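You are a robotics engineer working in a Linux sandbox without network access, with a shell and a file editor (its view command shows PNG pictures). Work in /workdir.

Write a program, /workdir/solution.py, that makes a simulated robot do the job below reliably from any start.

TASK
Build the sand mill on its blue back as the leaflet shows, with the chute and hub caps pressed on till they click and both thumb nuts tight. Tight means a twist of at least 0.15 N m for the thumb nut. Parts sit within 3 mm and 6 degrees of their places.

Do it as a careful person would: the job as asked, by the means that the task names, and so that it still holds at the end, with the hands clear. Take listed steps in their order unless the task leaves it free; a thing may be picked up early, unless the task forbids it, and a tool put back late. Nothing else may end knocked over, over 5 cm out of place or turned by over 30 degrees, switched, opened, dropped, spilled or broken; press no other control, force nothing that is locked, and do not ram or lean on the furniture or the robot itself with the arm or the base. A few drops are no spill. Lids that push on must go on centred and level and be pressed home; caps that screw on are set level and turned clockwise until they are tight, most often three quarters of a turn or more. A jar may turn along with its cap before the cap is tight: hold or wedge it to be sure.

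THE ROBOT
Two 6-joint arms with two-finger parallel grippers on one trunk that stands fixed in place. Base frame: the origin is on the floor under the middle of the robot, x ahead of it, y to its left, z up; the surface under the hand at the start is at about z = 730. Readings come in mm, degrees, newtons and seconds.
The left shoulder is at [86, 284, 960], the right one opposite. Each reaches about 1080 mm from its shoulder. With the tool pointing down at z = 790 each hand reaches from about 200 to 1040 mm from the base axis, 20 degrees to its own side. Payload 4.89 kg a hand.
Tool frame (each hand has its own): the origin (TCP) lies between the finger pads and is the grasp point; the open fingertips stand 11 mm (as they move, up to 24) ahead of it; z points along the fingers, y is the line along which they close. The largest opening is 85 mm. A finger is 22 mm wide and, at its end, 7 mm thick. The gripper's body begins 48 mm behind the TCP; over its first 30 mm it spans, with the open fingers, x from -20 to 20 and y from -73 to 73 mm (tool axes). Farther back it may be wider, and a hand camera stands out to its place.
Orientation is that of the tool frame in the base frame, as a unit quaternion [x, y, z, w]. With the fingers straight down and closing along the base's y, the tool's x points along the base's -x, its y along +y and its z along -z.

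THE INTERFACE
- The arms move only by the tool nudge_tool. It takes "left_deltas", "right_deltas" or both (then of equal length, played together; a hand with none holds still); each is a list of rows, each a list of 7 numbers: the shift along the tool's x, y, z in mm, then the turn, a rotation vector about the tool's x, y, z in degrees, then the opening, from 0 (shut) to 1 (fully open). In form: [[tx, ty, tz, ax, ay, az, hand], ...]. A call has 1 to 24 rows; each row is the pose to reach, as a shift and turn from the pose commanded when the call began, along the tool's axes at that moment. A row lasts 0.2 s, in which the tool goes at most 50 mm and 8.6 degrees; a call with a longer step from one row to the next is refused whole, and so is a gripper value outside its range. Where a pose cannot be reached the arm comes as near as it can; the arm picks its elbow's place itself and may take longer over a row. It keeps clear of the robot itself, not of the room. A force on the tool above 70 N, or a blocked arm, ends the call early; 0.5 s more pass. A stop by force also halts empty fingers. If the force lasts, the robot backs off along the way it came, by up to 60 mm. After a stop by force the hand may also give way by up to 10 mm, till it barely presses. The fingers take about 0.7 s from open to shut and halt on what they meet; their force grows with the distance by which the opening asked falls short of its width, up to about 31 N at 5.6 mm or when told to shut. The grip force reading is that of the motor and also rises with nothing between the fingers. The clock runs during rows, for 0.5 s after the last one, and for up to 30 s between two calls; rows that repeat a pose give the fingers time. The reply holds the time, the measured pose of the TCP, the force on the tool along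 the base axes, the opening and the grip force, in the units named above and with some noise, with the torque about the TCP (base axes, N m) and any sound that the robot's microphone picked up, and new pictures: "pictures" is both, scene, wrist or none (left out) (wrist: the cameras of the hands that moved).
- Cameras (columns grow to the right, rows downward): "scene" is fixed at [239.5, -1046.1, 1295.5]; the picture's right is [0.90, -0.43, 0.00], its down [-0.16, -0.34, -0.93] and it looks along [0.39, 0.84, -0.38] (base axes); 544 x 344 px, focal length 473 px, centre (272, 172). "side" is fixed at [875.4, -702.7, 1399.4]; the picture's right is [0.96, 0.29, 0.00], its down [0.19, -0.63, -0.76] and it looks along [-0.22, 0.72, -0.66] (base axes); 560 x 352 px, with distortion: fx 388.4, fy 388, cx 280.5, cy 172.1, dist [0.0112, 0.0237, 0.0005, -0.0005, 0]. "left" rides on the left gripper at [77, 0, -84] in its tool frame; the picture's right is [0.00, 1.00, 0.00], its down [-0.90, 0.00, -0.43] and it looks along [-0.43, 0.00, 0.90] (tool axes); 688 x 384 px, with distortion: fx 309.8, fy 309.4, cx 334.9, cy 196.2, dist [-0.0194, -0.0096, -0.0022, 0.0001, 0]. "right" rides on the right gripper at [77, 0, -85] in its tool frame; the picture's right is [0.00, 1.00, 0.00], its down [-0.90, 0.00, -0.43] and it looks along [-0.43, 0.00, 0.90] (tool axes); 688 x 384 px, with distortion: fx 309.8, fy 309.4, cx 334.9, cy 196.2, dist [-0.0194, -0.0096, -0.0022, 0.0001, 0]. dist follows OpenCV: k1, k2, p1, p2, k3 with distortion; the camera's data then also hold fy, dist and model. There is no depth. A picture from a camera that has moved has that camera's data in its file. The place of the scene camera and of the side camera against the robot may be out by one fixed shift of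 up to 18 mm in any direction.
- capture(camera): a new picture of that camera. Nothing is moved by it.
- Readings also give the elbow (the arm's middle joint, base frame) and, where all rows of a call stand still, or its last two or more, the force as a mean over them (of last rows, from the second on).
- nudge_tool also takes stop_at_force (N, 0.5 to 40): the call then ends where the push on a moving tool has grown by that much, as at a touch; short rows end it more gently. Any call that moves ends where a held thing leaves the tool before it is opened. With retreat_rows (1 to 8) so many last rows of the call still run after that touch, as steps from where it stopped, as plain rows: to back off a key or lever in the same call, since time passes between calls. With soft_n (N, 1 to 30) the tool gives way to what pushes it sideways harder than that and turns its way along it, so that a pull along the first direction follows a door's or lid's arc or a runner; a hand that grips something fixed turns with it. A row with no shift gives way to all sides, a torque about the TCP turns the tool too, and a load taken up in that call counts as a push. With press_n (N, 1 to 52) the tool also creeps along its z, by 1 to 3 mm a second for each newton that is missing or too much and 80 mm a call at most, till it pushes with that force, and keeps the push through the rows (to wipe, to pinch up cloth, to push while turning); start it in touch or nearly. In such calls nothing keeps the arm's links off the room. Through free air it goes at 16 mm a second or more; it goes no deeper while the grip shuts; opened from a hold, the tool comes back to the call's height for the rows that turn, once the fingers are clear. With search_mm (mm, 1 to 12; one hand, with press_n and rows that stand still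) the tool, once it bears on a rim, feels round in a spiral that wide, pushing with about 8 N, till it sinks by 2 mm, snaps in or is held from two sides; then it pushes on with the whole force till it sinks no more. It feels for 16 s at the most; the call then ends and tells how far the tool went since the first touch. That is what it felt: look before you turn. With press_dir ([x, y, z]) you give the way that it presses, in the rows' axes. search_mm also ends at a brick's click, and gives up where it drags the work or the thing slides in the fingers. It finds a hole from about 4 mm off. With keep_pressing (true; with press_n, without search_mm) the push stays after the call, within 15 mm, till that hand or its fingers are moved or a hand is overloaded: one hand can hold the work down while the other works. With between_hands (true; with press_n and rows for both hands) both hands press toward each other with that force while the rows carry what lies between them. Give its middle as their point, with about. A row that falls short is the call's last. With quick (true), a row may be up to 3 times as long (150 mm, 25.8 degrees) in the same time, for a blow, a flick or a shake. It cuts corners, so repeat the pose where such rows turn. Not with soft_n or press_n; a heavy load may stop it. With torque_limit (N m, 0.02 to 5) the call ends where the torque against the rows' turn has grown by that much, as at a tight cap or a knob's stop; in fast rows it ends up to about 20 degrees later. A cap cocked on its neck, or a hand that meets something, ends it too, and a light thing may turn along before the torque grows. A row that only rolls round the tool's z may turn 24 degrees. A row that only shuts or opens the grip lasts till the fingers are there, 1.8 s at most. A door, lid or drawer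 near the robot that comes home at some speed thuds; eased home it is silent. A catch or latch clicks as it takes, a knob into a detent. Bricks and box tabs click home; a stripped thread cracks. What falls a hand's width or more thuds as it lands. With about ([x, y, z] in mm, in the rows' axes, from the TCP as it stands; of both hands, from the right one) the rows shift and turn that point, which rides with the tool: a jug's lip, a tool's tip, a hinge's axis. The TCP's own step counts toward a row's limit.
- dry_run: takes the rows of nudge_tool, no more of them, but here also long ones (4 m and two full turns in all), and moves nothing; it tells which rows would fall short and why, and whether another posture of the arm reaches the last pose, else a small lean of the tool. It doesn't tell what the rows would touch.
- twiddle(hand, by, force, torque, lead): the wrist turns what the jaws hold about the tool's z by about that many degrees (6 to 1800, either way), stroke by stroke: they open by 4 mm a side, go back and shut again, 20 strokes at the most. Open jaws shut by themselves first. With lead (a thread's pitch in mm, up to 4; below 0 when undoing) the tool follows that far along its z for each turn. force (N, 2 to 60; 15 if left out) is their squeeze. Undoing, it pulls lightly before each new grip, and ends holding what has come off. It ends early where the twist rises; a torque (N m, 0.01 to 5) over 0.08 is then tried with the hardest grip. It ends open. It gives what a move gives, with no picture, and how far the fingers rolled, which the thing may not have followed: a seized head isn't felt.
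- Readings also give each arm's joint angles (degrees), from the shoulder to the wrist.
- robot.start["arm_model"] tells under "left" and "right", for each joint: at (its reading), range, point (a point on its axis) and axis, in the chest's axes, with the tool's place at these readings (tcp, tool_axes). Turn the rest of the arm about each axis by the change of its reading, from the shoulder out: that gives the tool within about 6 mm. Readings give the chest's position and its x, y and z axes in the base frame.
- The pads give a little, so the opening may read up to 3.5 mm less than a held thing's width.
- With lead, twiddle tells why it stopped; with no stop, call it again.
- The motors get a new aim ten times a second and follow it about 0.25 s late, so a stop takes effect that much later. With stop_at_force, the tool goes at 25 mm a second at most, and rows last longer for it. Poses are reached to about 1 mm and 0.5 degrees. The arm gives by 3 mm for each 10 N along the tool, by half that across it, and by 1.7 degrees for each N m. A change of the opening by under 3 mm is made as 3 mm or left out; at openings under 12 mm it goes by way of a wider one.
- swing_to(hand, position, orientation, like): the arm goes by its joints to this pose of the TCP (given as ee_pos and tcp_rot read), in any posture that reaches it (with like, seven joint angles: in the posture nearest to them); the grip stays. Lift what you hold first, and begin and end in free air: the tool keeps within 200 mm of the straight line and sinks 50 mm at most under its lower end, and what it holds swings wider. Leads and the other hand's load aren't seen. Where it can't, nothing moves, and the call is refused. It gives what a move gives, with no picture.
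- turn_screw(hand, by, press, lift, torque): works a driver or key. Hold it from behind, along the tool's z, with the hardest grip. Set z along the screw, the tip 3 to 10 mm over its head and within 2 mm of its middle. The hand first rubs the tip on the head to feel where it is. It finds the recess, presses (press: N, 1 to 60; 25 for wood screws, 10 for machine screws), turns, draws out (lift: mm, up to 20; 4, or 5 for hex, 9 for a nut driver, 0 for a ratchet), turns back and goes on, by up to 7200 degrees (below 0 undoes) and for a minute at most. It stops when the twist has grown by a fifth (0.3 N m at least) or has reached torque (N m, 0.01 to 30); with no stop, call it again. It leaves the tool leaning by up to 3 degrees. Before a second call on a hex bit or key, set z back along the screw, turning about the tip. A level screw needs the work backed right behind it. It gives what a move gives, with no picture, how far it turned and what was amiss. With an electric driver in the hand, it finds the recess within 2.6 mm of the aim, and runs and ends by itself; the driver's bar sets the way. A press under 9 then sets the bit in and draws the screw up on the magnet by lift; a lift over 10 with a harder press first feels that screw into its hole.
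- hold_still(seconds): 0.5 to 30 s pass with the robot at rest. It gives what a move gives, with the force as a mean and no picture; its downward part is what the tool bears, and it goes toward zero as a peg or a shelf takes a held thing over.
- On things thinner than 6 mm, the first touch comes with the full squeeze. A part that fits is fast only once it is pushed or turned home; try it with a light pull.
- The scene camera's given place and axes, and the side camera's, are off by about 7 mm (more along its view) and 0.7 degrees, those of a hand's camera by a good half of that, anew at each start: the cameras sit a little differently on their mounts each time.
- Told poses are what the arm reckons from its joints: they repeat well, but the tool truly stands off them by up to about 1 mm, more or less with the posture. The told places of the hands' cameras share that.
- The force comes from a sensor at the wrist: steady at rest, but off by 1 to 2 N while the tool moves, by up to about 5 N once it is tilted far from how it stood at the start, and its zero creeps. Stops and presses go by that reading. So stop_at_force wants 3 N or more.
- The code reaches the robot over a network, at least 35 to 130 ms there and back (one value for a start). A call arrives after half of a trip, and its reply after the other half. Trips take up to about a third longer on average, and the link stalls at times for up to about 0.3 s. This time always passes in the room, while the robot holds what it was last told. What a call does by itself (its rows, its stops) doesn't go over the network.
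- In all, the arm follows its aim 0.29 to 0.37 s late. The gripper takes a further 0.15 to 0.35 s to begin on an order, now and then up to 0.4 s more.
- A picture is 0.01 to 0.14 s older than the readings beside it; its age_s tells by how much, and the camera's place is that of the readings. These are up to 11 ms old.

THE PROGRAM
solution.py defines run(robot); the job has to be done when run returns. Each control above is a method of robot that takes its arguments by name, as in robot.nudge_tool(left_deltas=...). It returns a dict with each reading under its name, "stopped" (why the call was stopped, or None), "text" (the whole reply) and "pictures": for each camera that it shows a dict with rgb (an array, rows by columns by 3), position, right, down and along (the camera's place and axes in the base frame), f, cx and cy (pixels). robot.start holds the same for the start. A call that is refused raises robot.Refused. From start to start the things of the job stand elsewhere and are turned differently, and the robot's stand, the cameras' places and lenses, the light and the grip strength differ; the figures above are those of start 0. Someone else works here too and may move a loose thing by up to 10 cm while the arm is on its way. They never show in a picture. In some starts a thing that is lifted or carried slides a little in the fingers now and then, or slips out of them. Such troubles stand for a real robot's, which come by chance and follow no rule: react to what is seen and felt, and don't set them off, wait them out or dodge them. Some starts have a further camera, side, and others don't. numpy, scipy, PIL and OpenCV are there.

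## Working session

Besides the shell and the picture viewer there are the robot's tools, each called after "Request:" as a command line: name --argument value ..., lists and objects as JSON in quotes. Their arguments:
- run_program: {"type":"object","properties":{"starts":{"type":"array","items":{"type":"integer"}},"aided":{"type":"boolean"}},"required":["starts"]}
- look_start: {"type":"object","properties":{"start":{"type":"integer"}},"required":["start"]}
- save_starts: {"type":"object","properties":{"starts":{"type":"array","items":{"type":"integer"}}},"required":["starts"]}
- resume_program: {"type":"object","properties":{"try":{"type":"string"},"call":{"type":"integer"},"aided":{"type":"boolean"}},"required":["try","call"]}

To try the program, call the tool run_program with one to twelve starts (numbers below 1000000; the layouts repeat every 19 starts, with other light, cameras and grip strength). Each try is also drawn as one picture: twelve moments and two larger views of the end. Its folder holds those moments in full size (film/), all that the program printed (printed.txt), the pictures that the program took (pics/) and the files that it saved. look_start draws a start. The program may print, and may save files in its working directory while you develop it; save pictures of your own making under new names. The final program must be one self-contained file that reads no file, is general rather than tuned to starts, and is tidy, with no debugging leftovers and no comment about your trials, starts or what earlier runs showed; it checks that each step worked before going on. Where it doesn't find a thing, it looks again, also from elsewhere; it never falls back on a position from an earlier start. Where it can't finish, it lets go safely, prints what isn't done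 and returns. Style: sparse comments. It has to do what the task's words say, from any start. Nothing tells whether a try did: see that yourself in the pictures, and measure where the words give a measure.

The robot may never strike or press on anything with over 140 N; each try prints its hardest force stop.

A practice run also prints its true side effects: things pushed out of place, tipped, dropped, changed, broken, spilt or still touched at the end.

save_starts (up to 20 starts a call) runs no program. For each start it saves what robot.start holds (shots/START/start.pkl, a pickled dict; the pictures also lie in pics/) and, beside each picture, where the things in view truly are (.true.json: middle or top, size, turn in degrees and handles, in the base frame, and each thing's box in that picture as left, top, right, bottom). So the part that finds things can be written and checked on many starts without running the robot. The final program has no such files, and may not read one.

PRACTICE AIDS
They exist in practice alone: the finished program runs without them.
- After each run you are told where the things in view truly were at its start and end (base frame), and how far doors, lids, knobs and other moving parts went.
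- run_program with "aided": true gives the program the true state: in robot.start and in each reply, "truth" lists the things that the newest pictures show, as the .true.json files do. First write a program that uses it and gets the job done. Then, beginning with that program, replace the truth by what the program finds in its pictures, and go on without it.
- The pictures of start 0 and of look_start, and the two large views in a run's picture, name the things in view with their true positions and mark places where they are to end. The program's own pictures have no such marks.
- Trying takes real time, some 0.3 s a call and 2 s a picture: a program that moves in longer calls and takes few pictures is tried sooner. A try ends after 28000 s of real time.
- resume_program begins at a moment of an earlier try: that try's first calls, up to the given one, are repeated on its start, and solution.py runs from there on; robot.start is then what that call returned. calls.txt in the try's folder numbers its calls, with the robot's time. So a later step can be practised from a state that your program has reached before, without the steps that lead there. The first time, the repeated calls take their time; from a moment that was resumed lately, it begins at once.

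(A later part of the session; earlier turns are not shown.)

```bash
cd /workdir && wc -l src/*.py tools/*.py && cat tools/mk.sh && cat tools/ed.py && cat src/10_geom.py
```

```text
   229 src/10_geom.py
   158 src/20_parts.py
   183 src/30_fit.py
   360 src/35_find.py
   225 src/50_arm.py
   171 src/60_bench.py
   154 src/70_plan.py
   654 src/80_job.py
    40 tools/ba.py
    34 tools/base.py
    27 tools/cam.py
    12 tools/cases.py
    10 tools/crop.py
    53 tools/data.py
   143 tools/dev.py
    84 tools/dimfit.py
     5 tools/ed.py
    91 tools/exp2.py
   160 tools/exp3.py
    35 tools/explore1.py
    18 tools/fingfit.py
    11 tools/logger.py
    33 tools/m3.py
    38 tools/m4.py
    22 tools/m5.py
    39 tools/m6.py
    47 tools/models_dev.py
    25 tools/pics.py
    27 tools/reach.py
    13 tools/rect.py
    11 tools/sheet.py
    16 tools/show.py
    12 tools/surveys.py
    12 tools/tab.py
    22 tools/track.py
  3174 total
#!/bin/bash
# mk.sh extra files... -> solution.py
cd /workdir; cat src/*.py "$@" > solution.py; python3 -m py_compile solution.py
def sub(f,a,b,n=1):
    s=open(f).read(); assert s.count(a)>=1,(f,a); open(f,'w').write(s.replace(a,b) if n==0 else s.replace(a,b,n))
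def between(f,a,b,new):
    s=open(f).read(); i=s.index(a); j=s.index(b,i) if b else len(s); open(f,'w').write(s[:i]+new+s[j:])
G,P,F,S,A,B,L,J=['/workdir/src/'+n+'.py' for n in '10_geom 20_parts 30_fit 35_find 50_arm 60_bench 70_plan 80_job'.split()]
"""Builds the sand mill on its blue back, in the order of the leaflet."""
import contextlib
import functools
import itertools

import cv2
import numpy as np
from scipy import fft, ndimage
from scipy.spatial import cKDTree
from scipy.spatial.transform import Rotation

HANDS = ('left', 'right')
UP = np.array([0., 0., 1.])
TABLE = 730.


# Geometry: poses are 4 x 4 matrices, lengths are mm, angles are degrees.

def frame(p=(0, 0, 0), R=np.eye(3)):
    T = np.eye(4)
    T[:3, :3], T[:3, 3] = R, p
    return T


def turn(x=0., y=0., z=0.):
    return frame(R=Rotation.from_rotvec([x, y, z], degrees=True).as_matrix())


def shift(x=0., y=0., z=0.):
    return frame((x, y, z))


def flat(x, y, z, yaw=0.):
    return shift(x, y, z) @ turn(z=yaw)


def twist(v):
    return shift(*v[:3]) @ turn(*v[3:])


def untwist(T):
    return np.r_[T[:3, 3], Rotation.from_matrix(T[:3, :3]).as_rotvec(degrees=True)]


def inv(T):
    return frame(-T[:3, :3].T @ T[:3, 3], T[:3, :3].T)


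def carry(T, points):
    return np.asarray(points, float) @ T[:3, :3].T + T[:3, 3]


def yaw_of(T):
    return np.degrees(np.arctan2(T[1, 0] - T[0, 1], T[0, 0] + T[1, 1]))


def tilt_of(T):
    return np.degrees(np.arccos(np.clip(T[2, 2], -1, 1)))


def bearing(v):
    return np.degrees(np.arctan2(v[1], v[0]))


def wrap(angle, period=360.):
    return (angle + period / 2) % period - period / 2


def norm(v):
    return np.linalg.norm(v, axis=-1)


def unit(v):
    return v / np.maximum(norm(v), 1e-9)[..., None]


def ring(n, start=0., end=360.):
    a = np.radians(start + (end - start) * (np.arange(n) + .5) / n)
    return np.c_[np.cos(a), np.sin(a)]


def at_height(xy, z):
    return np.c_[xy, np.broadcast_to(z, len(xy))]


class Prism:
    """A convex upright solid. `edges` names those that show: top, bottom, sides."""

    def __init__(self, outline, z0, z1, edges='tbs', radius=None, bore=None):
        self.outline = np.array(outline, float)
        self.z0, self.z1, self.edges, self.radius, self.bore = z0, z1, edges, radius, bore
        self.middle = self.outline.mean(0)
        along = unit(np.roll(self.outline, -1, 0) - self.outline)
        normals = np.c_[along[:, 1], -along[:, 0]]
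        if normals[0] @ (self.outline[0] - self.middle) < 0:
            normals = -normals
        self.normals = np.vstack([at_height(normals, 0), UP, -UP])
        self.limits = np.r_[(normals * self.outline).sum(1), z1, -z0]
        self.corners = np.vstack([at_height(self.outline, z0), at_height(self.outline, z1)])
        self.centre = self.corners.mean(0)
        self.size = norm(self.corners - self.centre).max()

    def gap(self, points):
        return (points @ self.normals.T - self.limits).max(1)

    def blocks(self, points, eye, margin):
        """Whether the solid, grown by margin, lies between each point and the eye."""
        room = self.limits + margin - points @ self.normals.T
        rate = (eye - points) @ self.normals.T
        t = room / np.where(abs(rate) < 1e-9, 1e-9, rate)
        leave = np.where(rate > -1e-9, t, 1).min(1)
        return np.where(rate > -1e-9, 0, t).max(1) < np.minimum(leave, 1)

    def rim(self, spacing):
        """Points round the outline, with tangents and outward normals."""
        if self.radius:
            out = ring(max(12, int(2 * np.pi * self.radius / spacing)))
            return self.middle + self.radius * out, np.c_[-out[:, 1], out[:, 0]], out
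        rows = []
        for a, b, out in zip(self.outline, np.roll(self.outline, -1, 0), self.normals):
            n = max(1, int(norm(b - a) / spacing - .37))
            rows += [[*(a + (b - a) * (i + 1) / (n + 1)), *unit(b - a), *out[:2]] for i in range(n)]
        return np.hsplit(np.array(rows), 3)

    def skin(self, spacing):
        xy = np.vstack([self.rim(spacing)[0], self.outline[:0 if self.radius else None]])
        heights = np.linspace(self.z0, self.z1, int((self.z1 - self.z0) / spacing / 1.5) + 2)
        return np.vstack([at_height(xy, z) for z in heights])


def cylinder(x, y, r, z0, z1, edges='tbs', bore=None):
    return Prism(np.array([x, y]) + r * ring(20), z0, z1, edges, r, bore)


def box(x0, x1, y0, y1, z0, z1, edges='tbs'):
    return Prism([(x0, y0), (x1, y0), (x1, y1), (x0, y1)], z0, z1, edges)


def beam(a, b, width, z0, z1, edges='tbs', trim=0.):
    a, b = np.array(a, float), np.array(b, float)
    along = unit(b - a)
    side = np.array([-along[1], along[0]]) * width / 2
    a, b = a + trim * along, b - trim * along
    return Prism([a - side, b - side, b + side, a + side], z0, z1, edges)


class Shape:
    """A thing made of prisms, with points sampled along its edges."""

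    def __init__(self, solids, spacing=1.5):
        self.solids = solids
        fixed, rounded = [], [np.zeros((0, 4))]
        for s in solids:
            xy, along, out = s.rim(spacing)
            for key, z, up in (('t', s.z1, 1), ('b', s.z0, -1)):
                if key in s.edges:
                    fixed.append(np.c_[at_height(xy, z), at_height(along, 0), at_height(xy + .4 * out, z - .3 * up)])
                if s.bore:
                    hole = at_height(s.middle + s.bore * ring(16), z)
                    fixed.append(np.c_[hole, at_height(ring(16, 90, 450), 0), hole + up * UP])
            n = int((s.z1 - s.z0) / spacing - .37)
            if 's' not in s.edges or n < 2:
                continue
            zs = np.linspace(s.z0, s.z1, n + 2)[1:-1]
            if s.radius:
                rounded.append(np.c_[np.tile(s.middle, (n, 1)), zs, np.full(n, s.radius)])
                continue
            sides = s.normals[:-2]
            for corner, a, b in zip(s.outline, sides, np.roll(sides, 1, 0)):
                if a @ b < .85:
                    points = at_height(np.tile(corner, (n, 1)), zs)
                    fixed.append(np.c_[points, np.tile(UP, (n, 1)), points + .4 * (a + b)])
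        fixed = np.vstack(fixed or [np.zeros((0, 9))])
        self.points, self.tangents = fixed[:, :3], fixed[:, 3:6]
        self.rounded = np.vstack(rounded)
        self.bare = np.r_[self.gap(fixed[:, 6:]) > 0, np.ones(2 * len(self.rounded), bool)]
        self.corners = np.vstack([s.corners for s in solids])
        self.low, self.high = self.corners.min(0), self.corners.max(0)
        self.centre = (self.low + self.high) / 2
        self.size = norm(self.corners - self.centre).max()
        self.splits = np.cumsum([len(s.corners) for s in solids])[:-1]
        self.skin = np.vstack([s.skin(2 * spacing) for s in solids])

    def gap(self, points):
        return np.min([s.gap(points) for s in self.solids], 0)

    def edges(self, eye):
        """Edge points and their directions, with the cylinders' outlines as seen from the eye."""
        axis, r = self.rounded[:, :3], self.rounded[:, 3:]
        to_eye = eye[:2] - axis[:, :2]
        ahead = unit(to_eye)
        k = np.minimum(r / norm(to_eye)[:, None], 1)
        side = np.c_[-ahead[:, 1], ahead[:, 0]] * np.sqrt(1 - k * k)
        outlines = [axis + at_height(r * (k * ahead + sign * side), 0) for sign in (1, -1)]
        return (np.vstack([self.points, *outlines]),
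                np.vstack([self.tangents, np.tile(UP, (2 * len(axis), 1))]))

    def hides(self, points, eye, margin):
        hidden = np.zeros(len(points), bool)
        rays = unit(points - eye)
        if not (norm(np.cross(rays, self.centre - eye)) < self.size + abs(margin)).any():
            return hidden
        for s in self.solids:
            near = np.flatnonzero(~hidden & (norm(np.cross(rays, s.centre - eye)) < s.size + abs(margin)))
            if len(near):
                hidden[near] = s.blocks(points[near], eye, margin)
        return hidden


class Body:
    """A shape at a pose, in the base frame or, if a hand is named, in that hand's tool frame.

    It rides along with its `base`, if it has one."""

    def __init__(self, shape, pose, hand=None):
        self.shape, self.local, self.hand, self.base = shape, pose, hand, None

    @property
    def pose(self):
        return self.base.pose @ self.local if self.base else self.local

    @pose.setter
    def pose(self, pose):
        self.local = inv(self.base.pose) @ pose if self.base else pose

    @property
    def centre(self):
        return carry(self.pose, self.shape.centre)
```

```bash
cd /workdir && cat src/20_parts.py
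```

```text
# The kit. Each part's frame is at its underside and is turned like the back's when it is built in.

POSTS = [(-31, 88), (-31, -106)]
PINS = [(31, 88), (31, -106)]
BOSSES = [(12, 38), (-14, -14), (12, -66)]
PEG = (-36, 44)
PLATE, BOSS_TOP, PEG_TOP, PIN_TOP, POST_TOP, SLEEVE_TOP, AXLE_TOP = 5, 13, 17, 35, 64, 46, 57
BAR_THICK, COLLAR, TRAY_FLOOR, SOCKET_TOP, SOCKET_PITCH, RAILS = 5.3, 11.6, 4, 11.6, 50, 8
BAR_TOP = SLEEVE_TOP + BAR_THICK
PITCH = 1.
KNOTS = [POSTS[0], *BOSSES, POSTS[1]]


def back_shape():
    corner = np.array([38.35, 107.7]) + 12 * ring(7, -4, 97)
    outline = [(-59.9, -120), (59.9, -120), *corner, *(corner * [-1, 1])[::-1]]
    return Shape([Prism(outline, .8, PLATE), box(-39.6, -32.4, 40.3, 47.5, PLATE, PEG_TOP)]
                 + [cylinder(x, y, 7.6, PLATE, BOSS_TOP, bore=3.05) for x, y in BOSSES]
                 + [cylinder(x, y, 2.85, PLATE, PIN_TOP - 2, 'bs') for x, y in PINS]
                 + [cylinder(x, y, 2.85, PLATE, POST_TOP - 2, 'bs') for x, y in POSTS])


def wheel_shape():
    solids = [cylinder(0, 0, 25.9, 0, 2.5, bore=3.3), cylinder(0, 0, 6.9, 2.5, 29.7, 't', 3.3)]
    for angle in range(0, 360, 60):
        a, b, c, d = carry(turn(z=angle), [(6, 0, 0), (19.1, 0, 0), (18.5, -.2, 0), (24.3, 4.8, 0)])[:, :2]
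        solids += [beam(a, b, 2.3, 2.5, 27.6, 'tb'), beam(c, d, 2.3, 2.5, 27.6)]
    return Shape(solids)


def bar_shape():
    solids = [cylinder(x, y, 11.9, 0, BAR_THICK + .1, bore=3.9) for x, y in POSTS]
    for x, y in BOSSES:
        solids += [cylinder(x, y, 12, 0, BAR_THICK), cylinder(x, y, 6.3, BAR_THICK, COLLAR, bore=3.95)]
    for a, b in zip(KNOTS, KNOTS[1:]):
        solids += [beam(a, b, 14.9, 0, BAR_THICK, 'tb'), beam(a, b, 11.8, BAR_THICK, 10.5, trim=17.2)]
    return Shape(solids)


def tray_outline(radius):
    middles = [(116.5, 126.5), (-116.5, 126.5), (-116.5, -126.5), (116.5, -126.5)]
    return np.vstack([m + radius * ring(3, 90 * i - 22.5, 90 * i + 112.5) for i, m in enumerate(middles)])


SLEEVES = [cylinder(x, 0, 6.9, 0, 40.6, bore=3.5) for x in (-31, 31)]
SHAPES = {
    'back': back_shape(),
    'axle': Shape([cylinder(0, 0, 2.85, 1.1, 50.4, 'bs'), cylinder(0, 0, 1.75, 0, 51.5, 't')], 1),
    'socket': Shape([cylinder(0, 0, 8.8, 0, SOCKET_TOP)]),
    'stand': Shape([cylinder(0, 0, 8.8, 0, SOCKET_TOP), cylinder(0, 0, 2.85, SOCKET_TOP, 51.5, 'ts')]),
    'tray': Shape([Prism(tray_outline(13), 0, 14, 'tb'), Prism(tray_outline(8.5), 0, 14, '')], 2.5),
    'leaflet': Shape([box(-1, 1, -210, 210, 0, 297)], 6),
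    'chute': Shape([box(-7.8, 7.8, -7.8, 7.8, 0, 33.7), beam((5.25, -6.4), (13, -23.7), 2.7, 0, 33.7)], 1.2),
    'wheel': wheel_shape(),
    'hopper': Shape([Prism([(-8, -16), (8, -16), (35.9, 33.9), (-35.9, 33.9)], 0, 40.6),
                     box(-26, 26, -2, 2, 0, 40.6, 'tb'), *SLEEVES]),
    'foot': Shape([box(-55.7, 55.7, -13.9, -9.2, 0, 40.5), *SLEEVES,
                   *[box(x - 3, x + 3, -11, -5, 0, 40.5, 'tb') for x in (-31, 31)]]),
    'bar': bar_shape(),
    'nut': Shape([cylinder(0, 0, 12.1, 5, 14.9, 't', 3), cylinder(0, 0, 12.3, 4, 13, 'bs'),
                  cylinder(0, 0, 8, 0, 4, 'bs', 3)], 1.2),
    'cap': Shape([cylinder(0, 0, 10.9, 0, 10.5), cylinder(0, 0, 8, 0, 7, '', 6.9)], 1.2),
}
PERIOD = {'tray': 180, 'wheel': 60, 'nut': 15, 'cap': 15, 'axle': 15}
STEPS = ([('axle', None, shift(*boss, PLATE)) for boss in BOSSES]
         + [('chute', 'pink', shift(*PEG, PLATE))]
         + [('wheel', colour, shift(*boss, BOSS_TOP)) for colour, boss in zip(('red', 'yellow', 'green'), BOSSES)]
         + [('hopper', 'orange', shift(0, POSTS[0][1], PLATE)), ('foot', 'teal', shift(0, POSTS[1][1], PLATE)),
            ('bar', 'white', shift(z=SLEEVE_TOP))]
         + [('nut', 'yellow', shift(*post, BAR_TOP)) for post in POSTS]
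         + [('cap', 'purple', shift(*boss, BAR_TOP)) for boss in BOSSES])

# How high over its seat each part first meets what it goes on.
ENTRY = {'axle': BOSS_TOP - PLATE, 'chute': PEG_TOP - PLATE, 'wheel': AXLE_TOP - BOSS_TOP, 'hopper': POST_TOP - PLATE,
         'foot': POST_TOP - PLATE, 'bar': POST_TOP - SLEEVE_TOP, 'nut': POST_TOP - BAR_TOP, 'cap': COLLAR - BAR_THICK}
# How high over its seat a part may stand once it has gone on, before it is pressed or screwed down.
STANDOFF = {'chute': 4, 'nut': 9, 'cap': 4}
# How far a part may sit off its seat: three shifts, three turns.
PLAY = {'axle': (.2, .2, .3, .5, .5, 0), 'chute': (.3, .3, .5, .5, .5, 1), 'hopper': (.4, .4, .3, .3, .3, .5),
        'foot': (.4, .4, .3, .3, .3, .5), 'bar': (.6, .6, 1, .3, 2, .4), 'nut': (.3, .3, 2, 0, 0, 0),
        'cap': (.7, .7, 1, 0, 0, 0)}


class Thing(Body):
    """`home` is where it was taken from, `grip` its likely pose in the hand, `seat` its pose on the back."""

    def __init__(self, kind, colour, pose=np.eye(4)):
        super().__init__(SHAPES[kind], pose)
        self.kind, self.colour = kind, colour
        self.home = self.grip = self.seat = None


# The hand.

DOWN = turn(y=180)


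def fingertip(opening):
    """How far the fingertips stand ahead of the TCP."""
    return np.sqrt(57.15 ** 2 - (opening / 2 - 5.4) ** 2) - 32.3


def fingers(opening):
    tip, solids = fingertip(opening), []
    for half, inner, outer, start, end in ((11.2, 0, 7.5, 0, 38), (9, 7, 14, 9, 45), (13, 0, 16, 37, 60),
                                           (18, 10, 32, 43, 80)):
        for side in (1, -1):
            y = sorted((side * (opening / 2 + inner), side * (opening / 2 + outer)))
            solids.append(box(-half, half, *y, tip - end, tip - start, ''))
    return Shape(solids, 20)


@functools.lru_cache(None)
def whole_hand(opening):
    return Shape(fingers(opening).solids + [box(-20, 20, -73, 73, -78, -48, ''), box(-45, 45, -45, 45, -240, -78, ''),
                                            box(45, 105, -25, 25, -115, -58, '')], 20)


class Hold:
    """How a part is gripped: its width, the opening to come with, and places (x, y, z, yaw) for the fingertips."""

    def __init__(self, width, opening, places):
        self.width, self.opening, self.places = width, opening, places


@functools.lru_cache(None)
def grips(kind):
    """The tool's poses on a part, each with a cost for lying off the best place."""
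    hold, found = HOLDS[kind], []
    leans = (0, 10, -10, 20, -20, 30, -30, 45, -45, 60, -60)
    for place, lean, aside, short in itertools.product(hold.places, leans, (0, 4, -4), (0, 2)):
        pose = flat(*place) @ shift(z=5) @ turn(y=lean) @ DOWN @ shift(aside, 0, 5 - short - fingertip(hold.width))
        if whole_hand(hold.opening).gap(carry(inv(pose), SHAPES[kind].skin[::3])).min() > 1:
            found.append((abs(aside) + 2 * short, pose))
    return found


def round_places(x, y, z, step=15, first=0):
    return [(x, y, z, yaw) for yaw in np.arange(first, first + 360, step)]


def rib_places():
    for a, b in np.array([KNOTS[1:3], KNOTS[2:4]]):
        yield from round_places(*(a + b) / 2, 0, 180, bearing(b - a))


HOLDS = {
    'back': Hold(15.5, 32, round_places(*BOSSES[1], PLATE + 1.5, 30)),
    'axle': Hold(6, 22, round_places(0, 0, 30)),
    'chute': Hold(16, 30, round_places(0, 4, 16, 180, 90)),
    'wheel': Hold(51, 63, round_places(0, 0, 12, 60, 101.2)),
    'hopper': Hold(76, 85, round_places(0, 0, 20, 180, 90)),
    'foot': Hold(4.8, 20, round_places(0, -11.55, 22, 180)),
    'bar': Hold(14.8, 30, list(rib_places())),
    'nut': Hold(25.5, 38, round_places(0, 0, 3)),
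    'cap': Hold(21.6, 31, round_places(0, 0, 5.7)),
}
```

```bash
cd /workdir && cat src/30_fit.py
```

```text
# Seeing: shapes are fitted to the edges in the hands' pictures.

class Picture:
    def __init__(self, shot, hand=None, tool=None, opening=None):
        self.rgb, self.hand, self.tool, self.opening = shot['rgb'], hand, tool, opening
        axes = Rotation.from_matrix(np.array([shot['right'], shot['down'], shot['along']]).T)
        self.told = frame(shot['position'], axes.as_matrix())
        self.f = np.array([shot['f'], shot.get('fy', shot['f'])])
        self.middle = np.array([shot['cx'], shot['cy']])
        self.dist = np.array(shot.get('dist', np.zeros(5)), float)
        self.size = np.array(self.rgb.shape[1::-1])
        self.mount = np.eye(4)
        self.own, self.masks = [], None
        smooth = cv2.GaussianBlur(self.rgb.astype(np.float32), (0, 0), .6)
        self.slopes = [cv2.Scharr(smooth, -1, *d, scale=1 / 32) for d in ((1, 0), (0, 1))]
        self.burnt = cv2.erode(smooth.min(2), np.ones((5, 5))) > 247
        self.grain = max(.7, float(np.median(norm(self.slopes[0][::3, ::3]))))

    @property
    def camera(self):
        return self.tool @ self.mount if self.hand else self.told

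    def sees(self, body):
        """The body's pose in the camera's frame."""
        return inv(self.mount if body.hand else self.camera) @ body.pose

    def project(self, points):
        x, y = (points[..., i] / np.maximum(points[..., 2], 1) for i in (0, 1))
        k1, k2, p1, p2, k3 = self.dist
        r2 = np.minimum(x * x + y * y, 2.5)
        k = 1 + r2 * (k1 + r2 * (k2 + r2 * k3))
        bent = [x * k + 2 * p1 * x * y + p2 * (r2 + 2 * x * x), y * k + p1 * (r2 + 2 * y * y) + 2 * p2 * x * y]
        return np.stack(bent, -1) * self.f + self.middle

    def pixels(self, points):
        return self.project(carry(inv(self.camera), points))

    def inside(self, uv, border=4):
        return ((uv > border) & (uv < self.size - 1 - border)).all(-1)

    def on_level(self, uv, z):
        K = np.array([[self.f[0], 0, self.middle[0]], [0, self.f[1], self.middle[1]], [0, 0, 1]])
        xy = cv2.undistortPoints(np.array(uv, float).reshape(-1, 1, 2), K, self.dist).reshape(-1, 2)
        rays, eye = at_height(xy, 1) @ self.camera[:3, :3].T, self.camera[:3, 3]
        return eye + rays * ((z - eye[2]) / np.minimum(rays[:, 2], -1e-3))[:, None]

    def sample(self, image, uv):
        grid = uv.reshape(-1, uv.shape[-2], 2).astype(np.float32)
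        out = cv2.remap(image, grid, None, cv2.INTER_LINEAR, borderMode=cv2.BORDER_REPLICATE)
        return out.reshape(uv.shape[:-1] + image.shape[2:])


class Trace:
    """The visible edge points of one body in one picture, and the picture's edges near them."""

    def __init__(self, picture, body, others, reach):
        self.picture, self.body = picture, body
        T = picture.sees(body)
        eye = inv(T)[:3, 3]
        points, tangents = body.shape.edges(eye)
        seen = carry(T, points)
        keep = body.shape.bare & (seen[:, 2] > 20) & picture.inside(picture.project(seen))
        keep[keep] = ~body.shape.hides(points[keep], eye, -.12)
        for other in others:
            if other is not body and other.hand in (None, picture.hand) and keep.any():
                back = inv(picture.sees(other))
                margin = (.5 if body.hand else 1.) if other.hand else -.12
                keep[keep] = ~other.shape.hides(carry(back, seen[keep]), back[:3, 3], margin)
        uv = picture.project(seen)
        along = picture.project(carry(T, points + tangents)) - uv
        keep &= norm(along) > .15 * picture.f[0] / np.maximum(seen[:, 2], 1)
        self.fewest = .6 * keep.sum()
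        keep[keep] = ~picture.burnt[tuple(uv[keep].astype(int).T[::-1])]
        self.points, self.uv, along = points[keep], uv[keep], along[keep]
        self.weight = np.minimum(norm(along) / 2, 1)
        along = unit(along)
        self.normal = np.c_[-along[:, 1], along[:, 0]]
        self.found, self.strength = np.zeros((0, 3)), np.zeros((0, 3))
        if len(self.uv):
            self.mark_crowded()
            self.search(along, reach)

    def mark_crowded(self):
        """Edges that run close beside another are found less exactly."""
        i, j = cKDTree(self.uv).query_pairs(3.2, output_type='ndarray').T
        apart = abs(((self.uv[i] - self.uv[j]) * self.normal[i]).sum(1))
        close = (apart > .7) & (abs((self.normal[i] * self.normal[j]).sum(1)) > .9)
        self.weight[np.r_[i[close], j[close]]] *= .25

    def search(self, along, reach):
        steps = np.arange(-reach - 1, reach + 1.1, .5)
        grid = (self.uv[:, None, None] + steps[:, None] * self.normal[:, None, None]
                + np.array([-1.2, 0, 1.2])[:, None, None] * along[:, None, None])
        grid = grid.reshape(len(self.uv), -1, 2)
        slope = sum(self.picture.sample(image, grid) * n[:, None, None]
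                    for image, n in zip(self.picture.slopes, self.normal.T))
        g = norm(slope.reshape(len(self.uv), 3, len(steps), 3).mean(1)) / self.picture.grain
        before, here, after = g[:, :-4], g[:, 2:-2], g[:, 4:]
        peaks = np.where((here >= g[:, 1:-3]) & (here > g[:, 3:-1]) & (here > 2), here, 0)
        curve = np.minimum(before - 2 * here + after, -1e-6)
        place = steps[2:-2] + np.clip((before - after) / (2 * curve), -.5, .5)
        best = np.argsort(-peaks, 1)[:, :3]
        self.found = np.take_along_axis(place, best, 1)
        self.strength = np.take_along_axis(peaks, best, 1)

    def misses(self, scale):
        """For each point: pixels from the likeliest edge, that edge's strength, and the point."""
        seen = carry(self.picture.sees(self.body), self.points)
        moved = ((self.picture.project(seen) - self.uv) * self.normal).sum(1)
        off = moved[:, None] - self.found
        best = np.argmax(self.strength ** .7 / (1 + (off / scale) ** 2), 1)[:, None]
        return np.take_along_axis(off, best, 1)[:, 0], np.take_along_axis(self.strength, best, 1)[:, 0], seen

    def equations(self, scale):
        """Misses, weights, and how the misses change as the body or the camera moves."""
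        miss, strength, seen = self.misses(2 * scale)
        weight = self.weight * strength ** 2 / (strength ** 2 + 36) / (1 + (miss / scale) ** 2) ** 2
        n = self.normal * self.picture.f / seen[:, 2:]
        pull = np.c_[n, -(n * seen[:, :2]).sum(1) / seen[:, 2]]
        own = pull @ self.picture.sees(self.body)[:3, :3]
        by_body = np.c_[own, np.radians(np.cross(self.points, own))]
        return miss, weight, by_body, -np.c_[pull, np.radians(np.cross(seen, pull))]

    def hits(self):
        miss, strength, _ = self.misses(1.)
        return (abs(miss) < 1) & (strength > 2.5)


def freedom(spread, about=np.eye(4)):
    """A body's likely errors (3 shifts, 3 turns), given along the axes of a frame within the body."""
    R, p = about[:3, :3], about[:3, 3]
    lever = np.radians(np.cross(p, R.T).T)
    return np.block([[R, lever], [np.zeros((3, 3)), R]]) * np.array(spread, float)


WIDE = ((9, 4), (7, 3), (4, 1.5), (3, 1), (2, .7))
NEAR = ((5, 2), (3, 1), (2, .7))


def refine(pictures, free, scenery=(), steps=NEAR, mount=None):
    """Moves the bodies in `free` (body: its freedom) onto the pictures' edges; returns their traces.

    With `mount`, a freedom too, the camera's place on the hand is fitted as well."""
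    bodies = list(free)
    blocks = [free[b] for b in bodies]
    if mount is not None:
        blocks += [mount] + [freedom([.2] * 3 + [.05] * 3)] * len(pictures)
    x = np.zeros(6 * len(blocks))
    everything = bodies + [b for b in scenery if b not in free]
    for reach, scale in steps:
        traces = [(i, j, Trace(p, b, everything + p.own, reach))
                  for i, b in enumerate(bodies) for j, p in enumerate(pictures)]
        traces = [(i, j, t) for i, j, t in traces if len(t.uv)]
        for _ in range(3):
            H, g = np.eye(len(x)), x.copy()
            for i, j, trace in traces:
                miss, weight, by_body, by_camera = trace.equations(scale)
                used = {i: by_body}
                if bodies[i].base in free:
                    used[bodies.index(bodies[i].base)] = by_body @ freedom([1] * 6, inv(bodies[i].local))
                if mount is not None:
                    used.update({len(bodies): by_camera, len(bodies) + 1 + j: by_camera})
                J = np.hstack([used[k] @ blocks[k] for k in used])
                columns = np.concatenate([np.arange(6 * k, 6 * k + 6) for k in used])
                H[np.ix_(columns, columns)] += J.T @ (J * weight[:, None])
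                g[columns] += J.T @ (weight * miss)
            step = -np.linalg.solve(H, g)
            x += step
            moves = [twist(block @ s) for block, s in zip(blocks, step.reshape(-1, 6))]
            for body, move in zip(bodies, moves):
                body.pose = body.pose @ move
            for picture, move in zip(pictures, moves[len(bodies) + 1:]):
                picture.mount = picture.mount @ moves[len(bodies)]
                picture.tool = picture.tool @ picture.mount @ move @ inv(picture.mount)
    return {b: [t for i, _, t in traces if bodies[i] is b] for b in bodies}


def support(traces, least=12):
    """The share of a body's visible edge points that lie on edges of the pictures."""
    hits = np.concatenate([t.hits() for t in traces] + [np.zeros(0)])
    return hits.sum() / max(len(hits), least, sum(t.fewest for t in traces))
```

```bash
cd /workdir && cat src/35_find.py
```

```text
# Finding: a shape's outline is matched with the patches of its colour.

SURE = .97
HUES = {'blue': (208, 240, .28), 'orange': (12, 33, .64), 'yellow': (38, 68, .58), 'red': (-8, 10, .6),
        'green': (112, 155, .4), 'teal': (158, 197, .36), 'pink': (-44, -8, .26), 'purple': (250, 308, .26)}


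def silhouette(picture, bodies, solids=None):
    mask = np.zeros(picture.size[::-1], np.uint8)
    for body in bodies:
        for solid in body.shape.solids[:solids]:
            seen = carry(picture.sees(body), solid.skin(6))
            if seen[:, 2].max() > 15:
                cv2.fillConvexPoly(mask, cv2.convexHull(picture.project(seen[seen[:, 2] > 15]).astype(np.int32)), 1)
    return mask


def colour_masks(picture):
    hsv = cv2.cvtColor(cv2.GaussianBlur(picture.rgb, (0, 0), .8).astype(np.float32) / 255, cv2.COLOR_RGB2HSV)
    hue, saturation, value = hsv.transpose(2, 0, 1)
    hand = silhouette(picture, picture.own, 6)
    black = cv2.morphologyEx(((value < .22) & (saturation < .45)).astype(np.uint8), cv2.MORPH_OPEN, np.ones((7, 7)))
    hand = cv2.dilate(hand | black & cv2.dilate(hand, np.ones((81, 301))), np.ones((5, 5))) > 0
    masks = {name: ((hue - low) % 360 < high - low) & (saturation > least) & (value > .07)
             for name, (low, high, least) in HUES.items()}
    woody, glare = (hue > 26) & (hue < 64) & (saturation < .58) & ~hand, value > .98
    sure = woody & (saturation > .23) & (hue < 46) & ~glare
    pale = .66 * np.median(np.r_[saturation[sure], .38])
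    masks['wood'] = woody & (saturation > np.where(glare, pale / 3, pale))
    masks['wood'] &= value > .55 * np.percentile(np.r_[value[sure], .4], 80)
    masks['grey'] = (saturation < np.where((hue > 90) & (hue < 250), .28, pale)) & (value > .1) & ~hand & ~masks['wood']
    whiteness, ground = value * (1 - saturation), (masks['wood'] | masks['grey']).astype(np.float32)
    around = cv2.blur(whiteness * ground, (121, 121)) / (cv2.blur(ground, (121, 121)) + 1e-3)
    masks['white'] = masks['grey'] & (whiteness > np.minimum(1.2 * around, .87))
    masks['hand'], masks['glare'] = hand, whiteness > .95
    masks['grey'] &= ~masks['glare']
    return masks


def colours(picture, colour):
    """Where the picture shows the colour, and where it would unless something is in front."""
    if not picture.masks:
        picture.masks = colour_masks(picture)
    masks = picture.masks
    if (colour,) not in masks:
        front = [masks[c] for c in HUES if c != colour and (c != 'blue' or colour in ('grey', 'wood'))]
        front += [masks['white' if colour in HUES else 'glare'], masks['hand']]
        masks[colour,] = masks[colour] | ~np.any(front, 0)
    return masks[colour], masks[colour,]


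def overlap(picture, thing):
    """Pixel counts within the thing's outline (its colour, in view, all) and round it (its colour, in view)."""
    seen = carry(picture.sees(thing), thing.shape.corners)
    if seen[:, 2].min() < 15:
        return np.zeros(5)
    uv = picture.project(seen)
    halo = int(min(2 + thing.shape.size / 6, 14) * picture.f[0] / seen[:, 2].mean()) + 1
    low = np.clip(uv.min(0) - halo, 0, picture.size).astype(int)
    high = np.clip(uv.max(0) + halo + 1, 0, picture.size).astype(int)
    if (high - low).min() < 2:
        return np.zeros(5)
    outline = np.zeros((high - low)[::-1], np.uint8)
    for corners in np.split(np.round(4 * (uv - low)).astype(np.int32), thing.shape.splits):
        cv2.fillConvexPoly(outline, cv2.convexHull(corners), 1, shift=2)
    shown, open_view, glare = (mask[low[1]:high[1], low[0]:high[0]]
                               for mask in (*colours(picture, thing.colour), picture.masks['glare']))
    near = (cv2.dilate(outline, np.ones((2 * halo + 1,) * 2, np.uint8)) > outline) & ~glare
    outline = outline > 0
    return np.array([np.count_nonzero(m) for m in (outline & shown, outline & open_view, outline,
                                                   near & shown, near & open_view)])


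def likeness(pictures, thing, strict=False):
    counts = np.array([overlap(p, thing) for p in pictures])
    hit, inside, _, spill, around = counts.sum(0)
    return hit / (inside + spill + .1 * counts[:, 2].max() + 10) * (1 - strict * spill / (around + 10))


def climb(pictures, thing, ways, rounds=3):
    """Moves the thing along the ways (pose -> pose, by an amount) for as long as its likeness grows."""
    best, pose = likeness(pictures, thing), thing.pose
    for size in .5 ** np.arange(rounds):
        for _ in range(8):
            before = best
            for way, amount in itertools.product(ways, (size, -size)):
                thing.pose = way(pose, amount)
                score = likeness(pictures, thing)
                if score > best:
                    best, pose = score, thing.pose
            if best < before + 1e-3:
                break
    thing.pose = pose
    return best


def slides(thing):
    step = 2 + thing.shape.size / 12

    def spin(pose, amount):
        centre = carry(pose, thing.shape.centre)
        return shift(*centre) @ turn(z=amount * np.degrees(step / thing.shape.size)) @ shift(*-centre) @ pose
    return [lambda pose, a: shift(x=a * step) @ pose, lambda pose, a: shift(y=a * step) @ pose, spin]


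def level(thing, spread=3., rise=0., tilt=0.):
    """The freedom of a thing that lies on something level."""
    spin = min(np.degrees(spread / thing.shape.size) * 2, 6)
    return freedom([spread, spread, rise, tilt, tilt, spin], inv(thing.pose) @ shift(*thing.centre))


def patches(picture, colour):
    """The middle and the area of each patch of a colour."""
    mask = cv2.morphologyEx(colours(picture, colour)[0].astype(np.uint8), cv2.MORPH_CLOSE, np.ones((3, 3)))
    _, _, stats, middles = cv2.connectedComponentsWithStats(mask)
    return [(middle, area) for middle, area in zip(middles[1:], stats[1:, cv2.CC_STAT_AREA]) if area > 40]


def resting(shape, rest, spot, yaw):
    """The pose of a shape that rests that way up, with its middle over the spot."""
    lowest = carry(rest, shape.corners)[:, 2].min(initial=0)
    return flat(*spot, yaw) @ shift(*-carry(rest, shape.centre)[:2], -lowest) @ rest


def merit(thing, colour, edges):
    """A score from likeness and support; about 1 and more is a find. Pale things go more by their edges."""
    return colour / 2 + edges + .2 if thing.colour == 'white' else colour + edges / 2


def best_pose(pictures, thing, poses, scenery, keep=3):
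    """Sets the thing where it best matches the pictures, setting out from the poses; returns how well."""
    def score(pose):
        thing.pose = pose
        return likeness(pictures, thing)
    starts, results = [], [(0, 0, poses[0])]
    for value, i in sorted(((score(pose), i) for i, pose in enumerate(poses)), reverse=True):
        if value > .15 and len(starts) < keep and all(
                norm(untwist(inv(pose) @ poses[i])) > 14 + thing.shape.size / 10 or pose[2, 3] != poses[i][2, 3]
                for pose in starts):
            starts.append(poses[i])
    for thing.pose in starts:
        if thing.colour != 'white' and climb(pictures, thing, slides(thing)) < max(.4, results[0][1] - .15):
            continue
        clearest = sorted(pictures, key=lambda p: -overlap(p, thing)[0])[:2]
        edges = support(refine(clearest, {thing: level(thing)}, scenery, WIDE[1:] if thing.colour == 'white' else NEAR)[thing])
        value = likeness(pictures, thing, strict=True)
        results = sorted(results + [(merit(thing, value, edges), value, thing.pose)], key=lambda r: -r[0])
    thing.pose = results[0][2]
    return results[0][0]


def distinct(found):
    found = sorted(found, key=lambda f: -f[0])
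    return [(score, thing) for i, (score, thing) in enumerate(found)
            if all(norm(thing.centre - other.centre) > thing.shape.size for _, other in found[:i])]


def in_the_open(spot, picture, scenery):
    """Whether a spot is within reach and not just something drawn on the leaflet."""
    return norm(spot[:2]) < 1300 and not any(b.shape.hides(carry(inv(b.pose), [spot]), inv(picture.sees(b))[:3, 3], 0)[0]
                                             for b in scenery if b.kind == 'leaflet')


def seek(pictures, kind, colour, floors, scenery, rests=(np.eye(4),)):
    """Things of that kind in the pictures, the likeliest first, each with its score."""
    shape, found, tried = SHAPES[kind], [], []
    blobs = [(area, i, middle) for i, p in enumerate(pictures) for middle, area in patches(p, colour)]
    for area, i, middle in sorted(blobs, key=lambda blob: -blob[0]):
        picture, thing = pictures[i], Thing(kind, colour)
        spot = picture.on_level(middle, TABLE + min(shape.centre[2], 20))[0]
        if not in_the_open(spot, picture, scenery) or any(norm(spot[:2] - other[:2]) < 5 + shape.size / 3 for other in tried):
            continue
        thing.pose = resting(shape, rests[0], [*spot[:2], floors(spot)[0]], 0)
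        if not .25 < area / (overlap(picture, thing)[2] + 1) < 4:
            continue
        poses = [resting(shape, rest, [*spot[:2], z], yaw) for rest in rests for z in floors(spot)
                 for yaw in range(0, PERIOD.get(kind, 360) if rest is rests[0] else 360, 15)]
        score = best_pose(pictures, thing, poses, scenery)
        tried.append(spot)
        if score > .5 and in_the_open(thing.centre, picture, scenery) and picture.inside(picture.pixels(thing.centre)):
            tried.append(thing.centre)
            found.append((score, thing))
    return distinct(found)


def edge_field(picture, xy, z):
    """The picture's edges laid out on a level grid, as complex numbers with twice the angle of their direction."""
    seen = carry(inv(picture.camera), at_height(xy.reshape(-1, 2), z)).reshape(*xy.shape[:2], 3)
    uv = picture.project(seen)
    slope = np.stack([picture.sample(image, uv) for image in picture.slopes], -1)
    gx, gy = ((slope * np.gradient(uv, axis=axis)[:, :, None]).sum(-1) for axis in (1, 0))
    field, strength = -((gx + 1j * gy) ** 2).sum(-1), (slope ** 2).sum((2, 3)) / picture.grain ** 2
    return field / (abs(field) + 1e-6) * strength / (strength + 36) * (picture.inside(uv) & (seen[..., 2] > 50))


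def grid(size):
    return np.stack(np.meshgrid(*[np.arange(size) - size // 2] * 2), -1)


def apart(peaks, most):
    """The spots and yaws of the highest peaks (votes, spot, yaw) that lie apart."""
    best = []
    for v, spot, yaw in sorted(peaks, key=lambda peak: -peak[0]):
        if all(norm(spot - place) > 20 for place, *_ in best):
            best.append((spot, yaw, v))
    return best[:most]


def outlined(pictures, shape, height, floor, middle, cell=2., size=512):
    """Spots and yaws round the middle at which the shape's edges at that height match those of the pictures."""
    xy = middle[:2] + cell * grid(size)
    field = sum(edge_field(picture, xy, floor + height) for picture in pictures)
    spectrum, peaks = fft.fft2(ndimage.gaussian_filter(field, 1).astype(np.complex64)), []
    chosen = shape.bare[:len(shape.points)] & (abs(shape.points[:, 2] - height) < 1)
    for yaw in range(0, 360, 2):
        x, y, _ = np.round(carry(turn(z=yaw), shape.points[chosen] - shape.centre) / cell).astype(int).T
        template = np.zeros((size, size), np.complex64)
        np.add.at(template, (y, x), (carry(turn(z=yaw), shape.tangents[chosen]) @ [1, 1j, 0]) ** 2)
        votes = fft.ifft2(spectrum * np.conj(fft.fft2(template))).real
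        peaks.append((votes.max(), xy.reshape(-1, 2)[votes.argmax()], yaw))
    return apart(peaks, 3)


def rods(pictures, heights, middle, size):
    """Spots and yaws of short bands of parallel edges, such as a lying axle makes."""
    peaks = []
    for z, yaw in itertools.product(heights, range(0, 180, 4)):
        xy = middle[:2] + grid(size) @ turn(z=yaw)[:2, :2].T
        along = np.mean([np.maximum(edge_field(picture, xy, z).real, 0) for picture in pictures], 0)
        pieces = cv2.blur(along, (12, 7))
        band = [np.roll(pieces, k, 1) for k in (-18, -6, 6, 18)]
        ends, sides = [np.roll(pieces, k, 1) for k in (-34, 34)], [np.roll(np.mean(band, 0), k, 0) for k in (-9, 9)]
        votes = (np.mean(band, 0) + np.min(band, 0) - np.sum(ends, 0) - np.mean(sides, 0))[15:-15, 35:-35]
        peaks.append((votes.max(), np.r_[xy[15:-15, 35:-35].reshape(-1, 2)[votes.argmax()], z], yaw))
    return apart(peaks, 4)


def seek_pale(pictures, kind, colour, floors, scenery, middle):
    """Like seek, for the trays and the white bar, which colour does not set off well enough."""
    shape, found = SHAPES[kind], []
    height, floor = (BAR_THICK, TABLE + RAILS) if kind == 'bar' else (shape.high[2], TABLE)
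    for picture in pictures:
        for spot, yaw in outlined([picture], shape, height, floor, middle):
            thing = Thing(kind, colour)
            poses = [resting(shape, np.eye(4), [*spot, z], yaw) for z in floors(np.r_[spot, TABLE])]
            score = best_pose(pictures, thing, poses, scenery)
            if in_the_open(thing.centre, picture, scenery):
                found.append((score, thing))
    return distinct(found)


def seek_stands(pictures, tray, scenery):
    """The row of the axles' sockets has the colour of its tray and is found by their round edges."""
    xy = np.stack(np.meshgrid(np.arange(-115., 116), np.arange(-125., 126)), -1)
    points = carry(tray.pose, at_height(xy.reshape(-1, 2), TRAY_FLOOR + SOCKET_TOP))
    votes, views = np.zeros(xy.shape[:2]), np.zeros(xy.shape[:2])
    for picture in pictures:
        uv = picture.pixels(points).reshape(xy.shape)
        plain = colours(picture, 'grey')[0] & ~picture.masks['white']
        plain = picture.sample(plain.astype(np.float32), uv) * picture.inside(uv) > .5
        plain = cv2.erode(plain.astype(np.uint8), cv2.getStructuringElement(cv2.MORPH_ELLIPSE, (21, 21)))
        grey = cv2.GaussianBlur(np.log(picture.sample(picture.rgb.astype(np.float32), uv).mean(2) + 5), (0, 0), .7)
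        slope = np.stack(np.gradient(grey - cv2.GaussianBlur(grey, (0, 0), 2.5))[::-1], -1)
        slope /= norm(slope)[..., None] + .015
        rounds = [np.roll(abs(slope @ out) - abs(slope @ [-out[1], out[0]]),
                          tuple(-np.round(8.8 * out[::-1]).astype(int)), (0, 1)) for out in ring(24)]
        weight = plain * (300 / norm(picture.camera[:3, 3] - points).reshape(plain.shape)) ** 4
        votes += weight * np.mean(rounds, 0)
        views += weight
    votes = cv2.GaussianBlur(votes / (views + .2), (0, 0), .8)
    rows = []
    for angle in np.radians([-2, -1, 0, 1, 2, 88, 89, 90, 91, 92]):
        pitch = np.round(SOCKET_PITCH * np.array([np.cos(angle), np.sin(angle)])).astype(int)
        three = [cv2.warpAffine(votes, np.c_[np.eye(2), k * pitch], votes.shape[::-1]) for k in (-1, 0, 1)]
        scores = (np.mean(three, 0) + np.min(three, 0)) / 2
        rows.append((scores.max(), xy.reshape(-1, 2)[scores.argmax()], pitch))
    score, middle, pitch = max(rows, key=lambda row: row[0])
    return [(score, Thing('stand', None, tray.pose @ shift(*middle + k * pitch, TRAY_FLOOR))) for k in (-1, 0, 1)]


def best_fit(pictures, thing, poses, free, scenery, steps=NEAR):
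    """Fits the thing's edges, setting out from each of the poses; keeps the best fit and returns its support."""
    results = []
    for thing.pose in poses:
        results.append((support(refine(pictures, {thing: free}, scenery, steps)[thing]), thing.pose))
    edges, thing.pose = max(results, key=lambda r: r[0])
    return edges


def strays(picture, kind, colour, known):
    """Rays through the patches of a colour that the known things leave unexplained, the likeliest first."""
    shown, open_view = colours(picture, colour)
    same = [t for t in known if t.colour == colour and not t.hand or t.kind == 'leaflet']
    free = cv2.dilate(silhouette(picture, same), np.ones((7, 7))) == 0
    picture.masks[colour], picture.masks[colour,] = shown & free, open_view & free
    found, eye = [], picture.camera[:3, 3]
    for middle, area in patches(picture, colour):
        thing = Thing(kind, colour)
        thing.pose = shift(*picture.on_level(middle, TABLE + 15)[0] - thing.shape.centre)
        share = area / (overlap(picture, thing)[2] + 1)
        if .25 < share < 3:
            found.append(thing.centre)
    return found


def attitudes(kind):
    """All ways up, some 20 degrees apart."""
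    return [turn(z=yaw) @ turn(y=tilt) @ turn(z=roll) for tilt in np.linspace(0, 180, 9)
            for yaw in np.arange(0, 360, 22.5 / (np.sin(np.radians(tilt)) + .01))
            for roll in range(0, PERIOD.get(kind, 360), 20)]


def loosely(thing, spread=3., tilt=6.):
    return freedom([spread] * 3 + [tilt] * 3, shift(*thing.shape.centre))


def settle(pictures, thing, poses, scenery):
    """Fits a thing that may lie any way up, from each of the poses; keeps the fit that explains most edges."""
    results = []
    for thing.pose in poses:
        for steps in (WIDE[1:4], NEAR):
            traces = refine(pictures, {thing: loosely(thing)}, scenery, steps)[thing]
        hits = np.concatenate([t.hits() for t in traces] + [np.zeros(0)])
        alike = likeness(pictures, thing) if thing.colour in HUES else 1
        if carry(thing.pose, thing.shape.corners)[:, 2].min() > TABLE - 3:
            results.append((alike * (hits.sum() - .6 * len(hits)), merit(thing, alike, support(traces)), thing.pose))
    _, score, thing.pose = max(results, key=lambda r: r[0], default=(0, 0, thing.pose))
    thing.all = sorted([(round(s), round(m, 2), round(tilt_of(p))) for s, m, p in results], reverse=True)
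    return score


def locate(pictures, kind, colour, spot, scenery):
    """A coloured part near the spot, from views of several sides; with its score."""
    thing, across, sums = Thing(kind, colour), .01 * np.eye(3), .01 * spot
    for picture in pictures:
        for point in sorted(strays(picture, kind, colour, scenery), key=lambda point: norm(point - spot))[:1]:
            ray = unit(point - picture.camera[:3, 3])
            off_ray = np.eye(3) - np.outer(ray, ray)
            across, sums = across + off_ray, sums + off_ray @ point
    centre, middle = np.linalg.solve(across, sums), shift(*thing.shape.centre)
    ways = [lambda pose, a, way=way: pose @ middle @ twist(a * way) @ inv(middle)
            for way in np.diag([1.5 + thing.shape.size / 15] * 3 + [10] * 3)]

    def score(pose):
        thing.pose = pose
        return likeness(pictures, thing)
    ranked = sorted((shift(*centre) @ T @ inv(middle) for T in attitudes(kind)), key=score, reverse=True)
    starts, poses = [next(pose for pose in ranked if pose[2, 2] * up > .99) for up in (1, -1)], []
    for thing.pose in starts:
        climb(pictures, thing, ways[:3] + ways[5:])
        poses.append(thing.pose)
    for pose in ranked:
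        turns = (inv(other) @ pose for other in starts[2:])
        if len(starts) < 12 and all((tilt_of(T) if kind in PERIOD else norm(untwist(T)[3:])) > 35 for T in turns):
            thing.pose = pose
            climb(pictures, thing, ways)
            starts, poses = starts + [pose], poses + [thing.pose]
    return settle(pictures, thing, poses, scenery), thing
```

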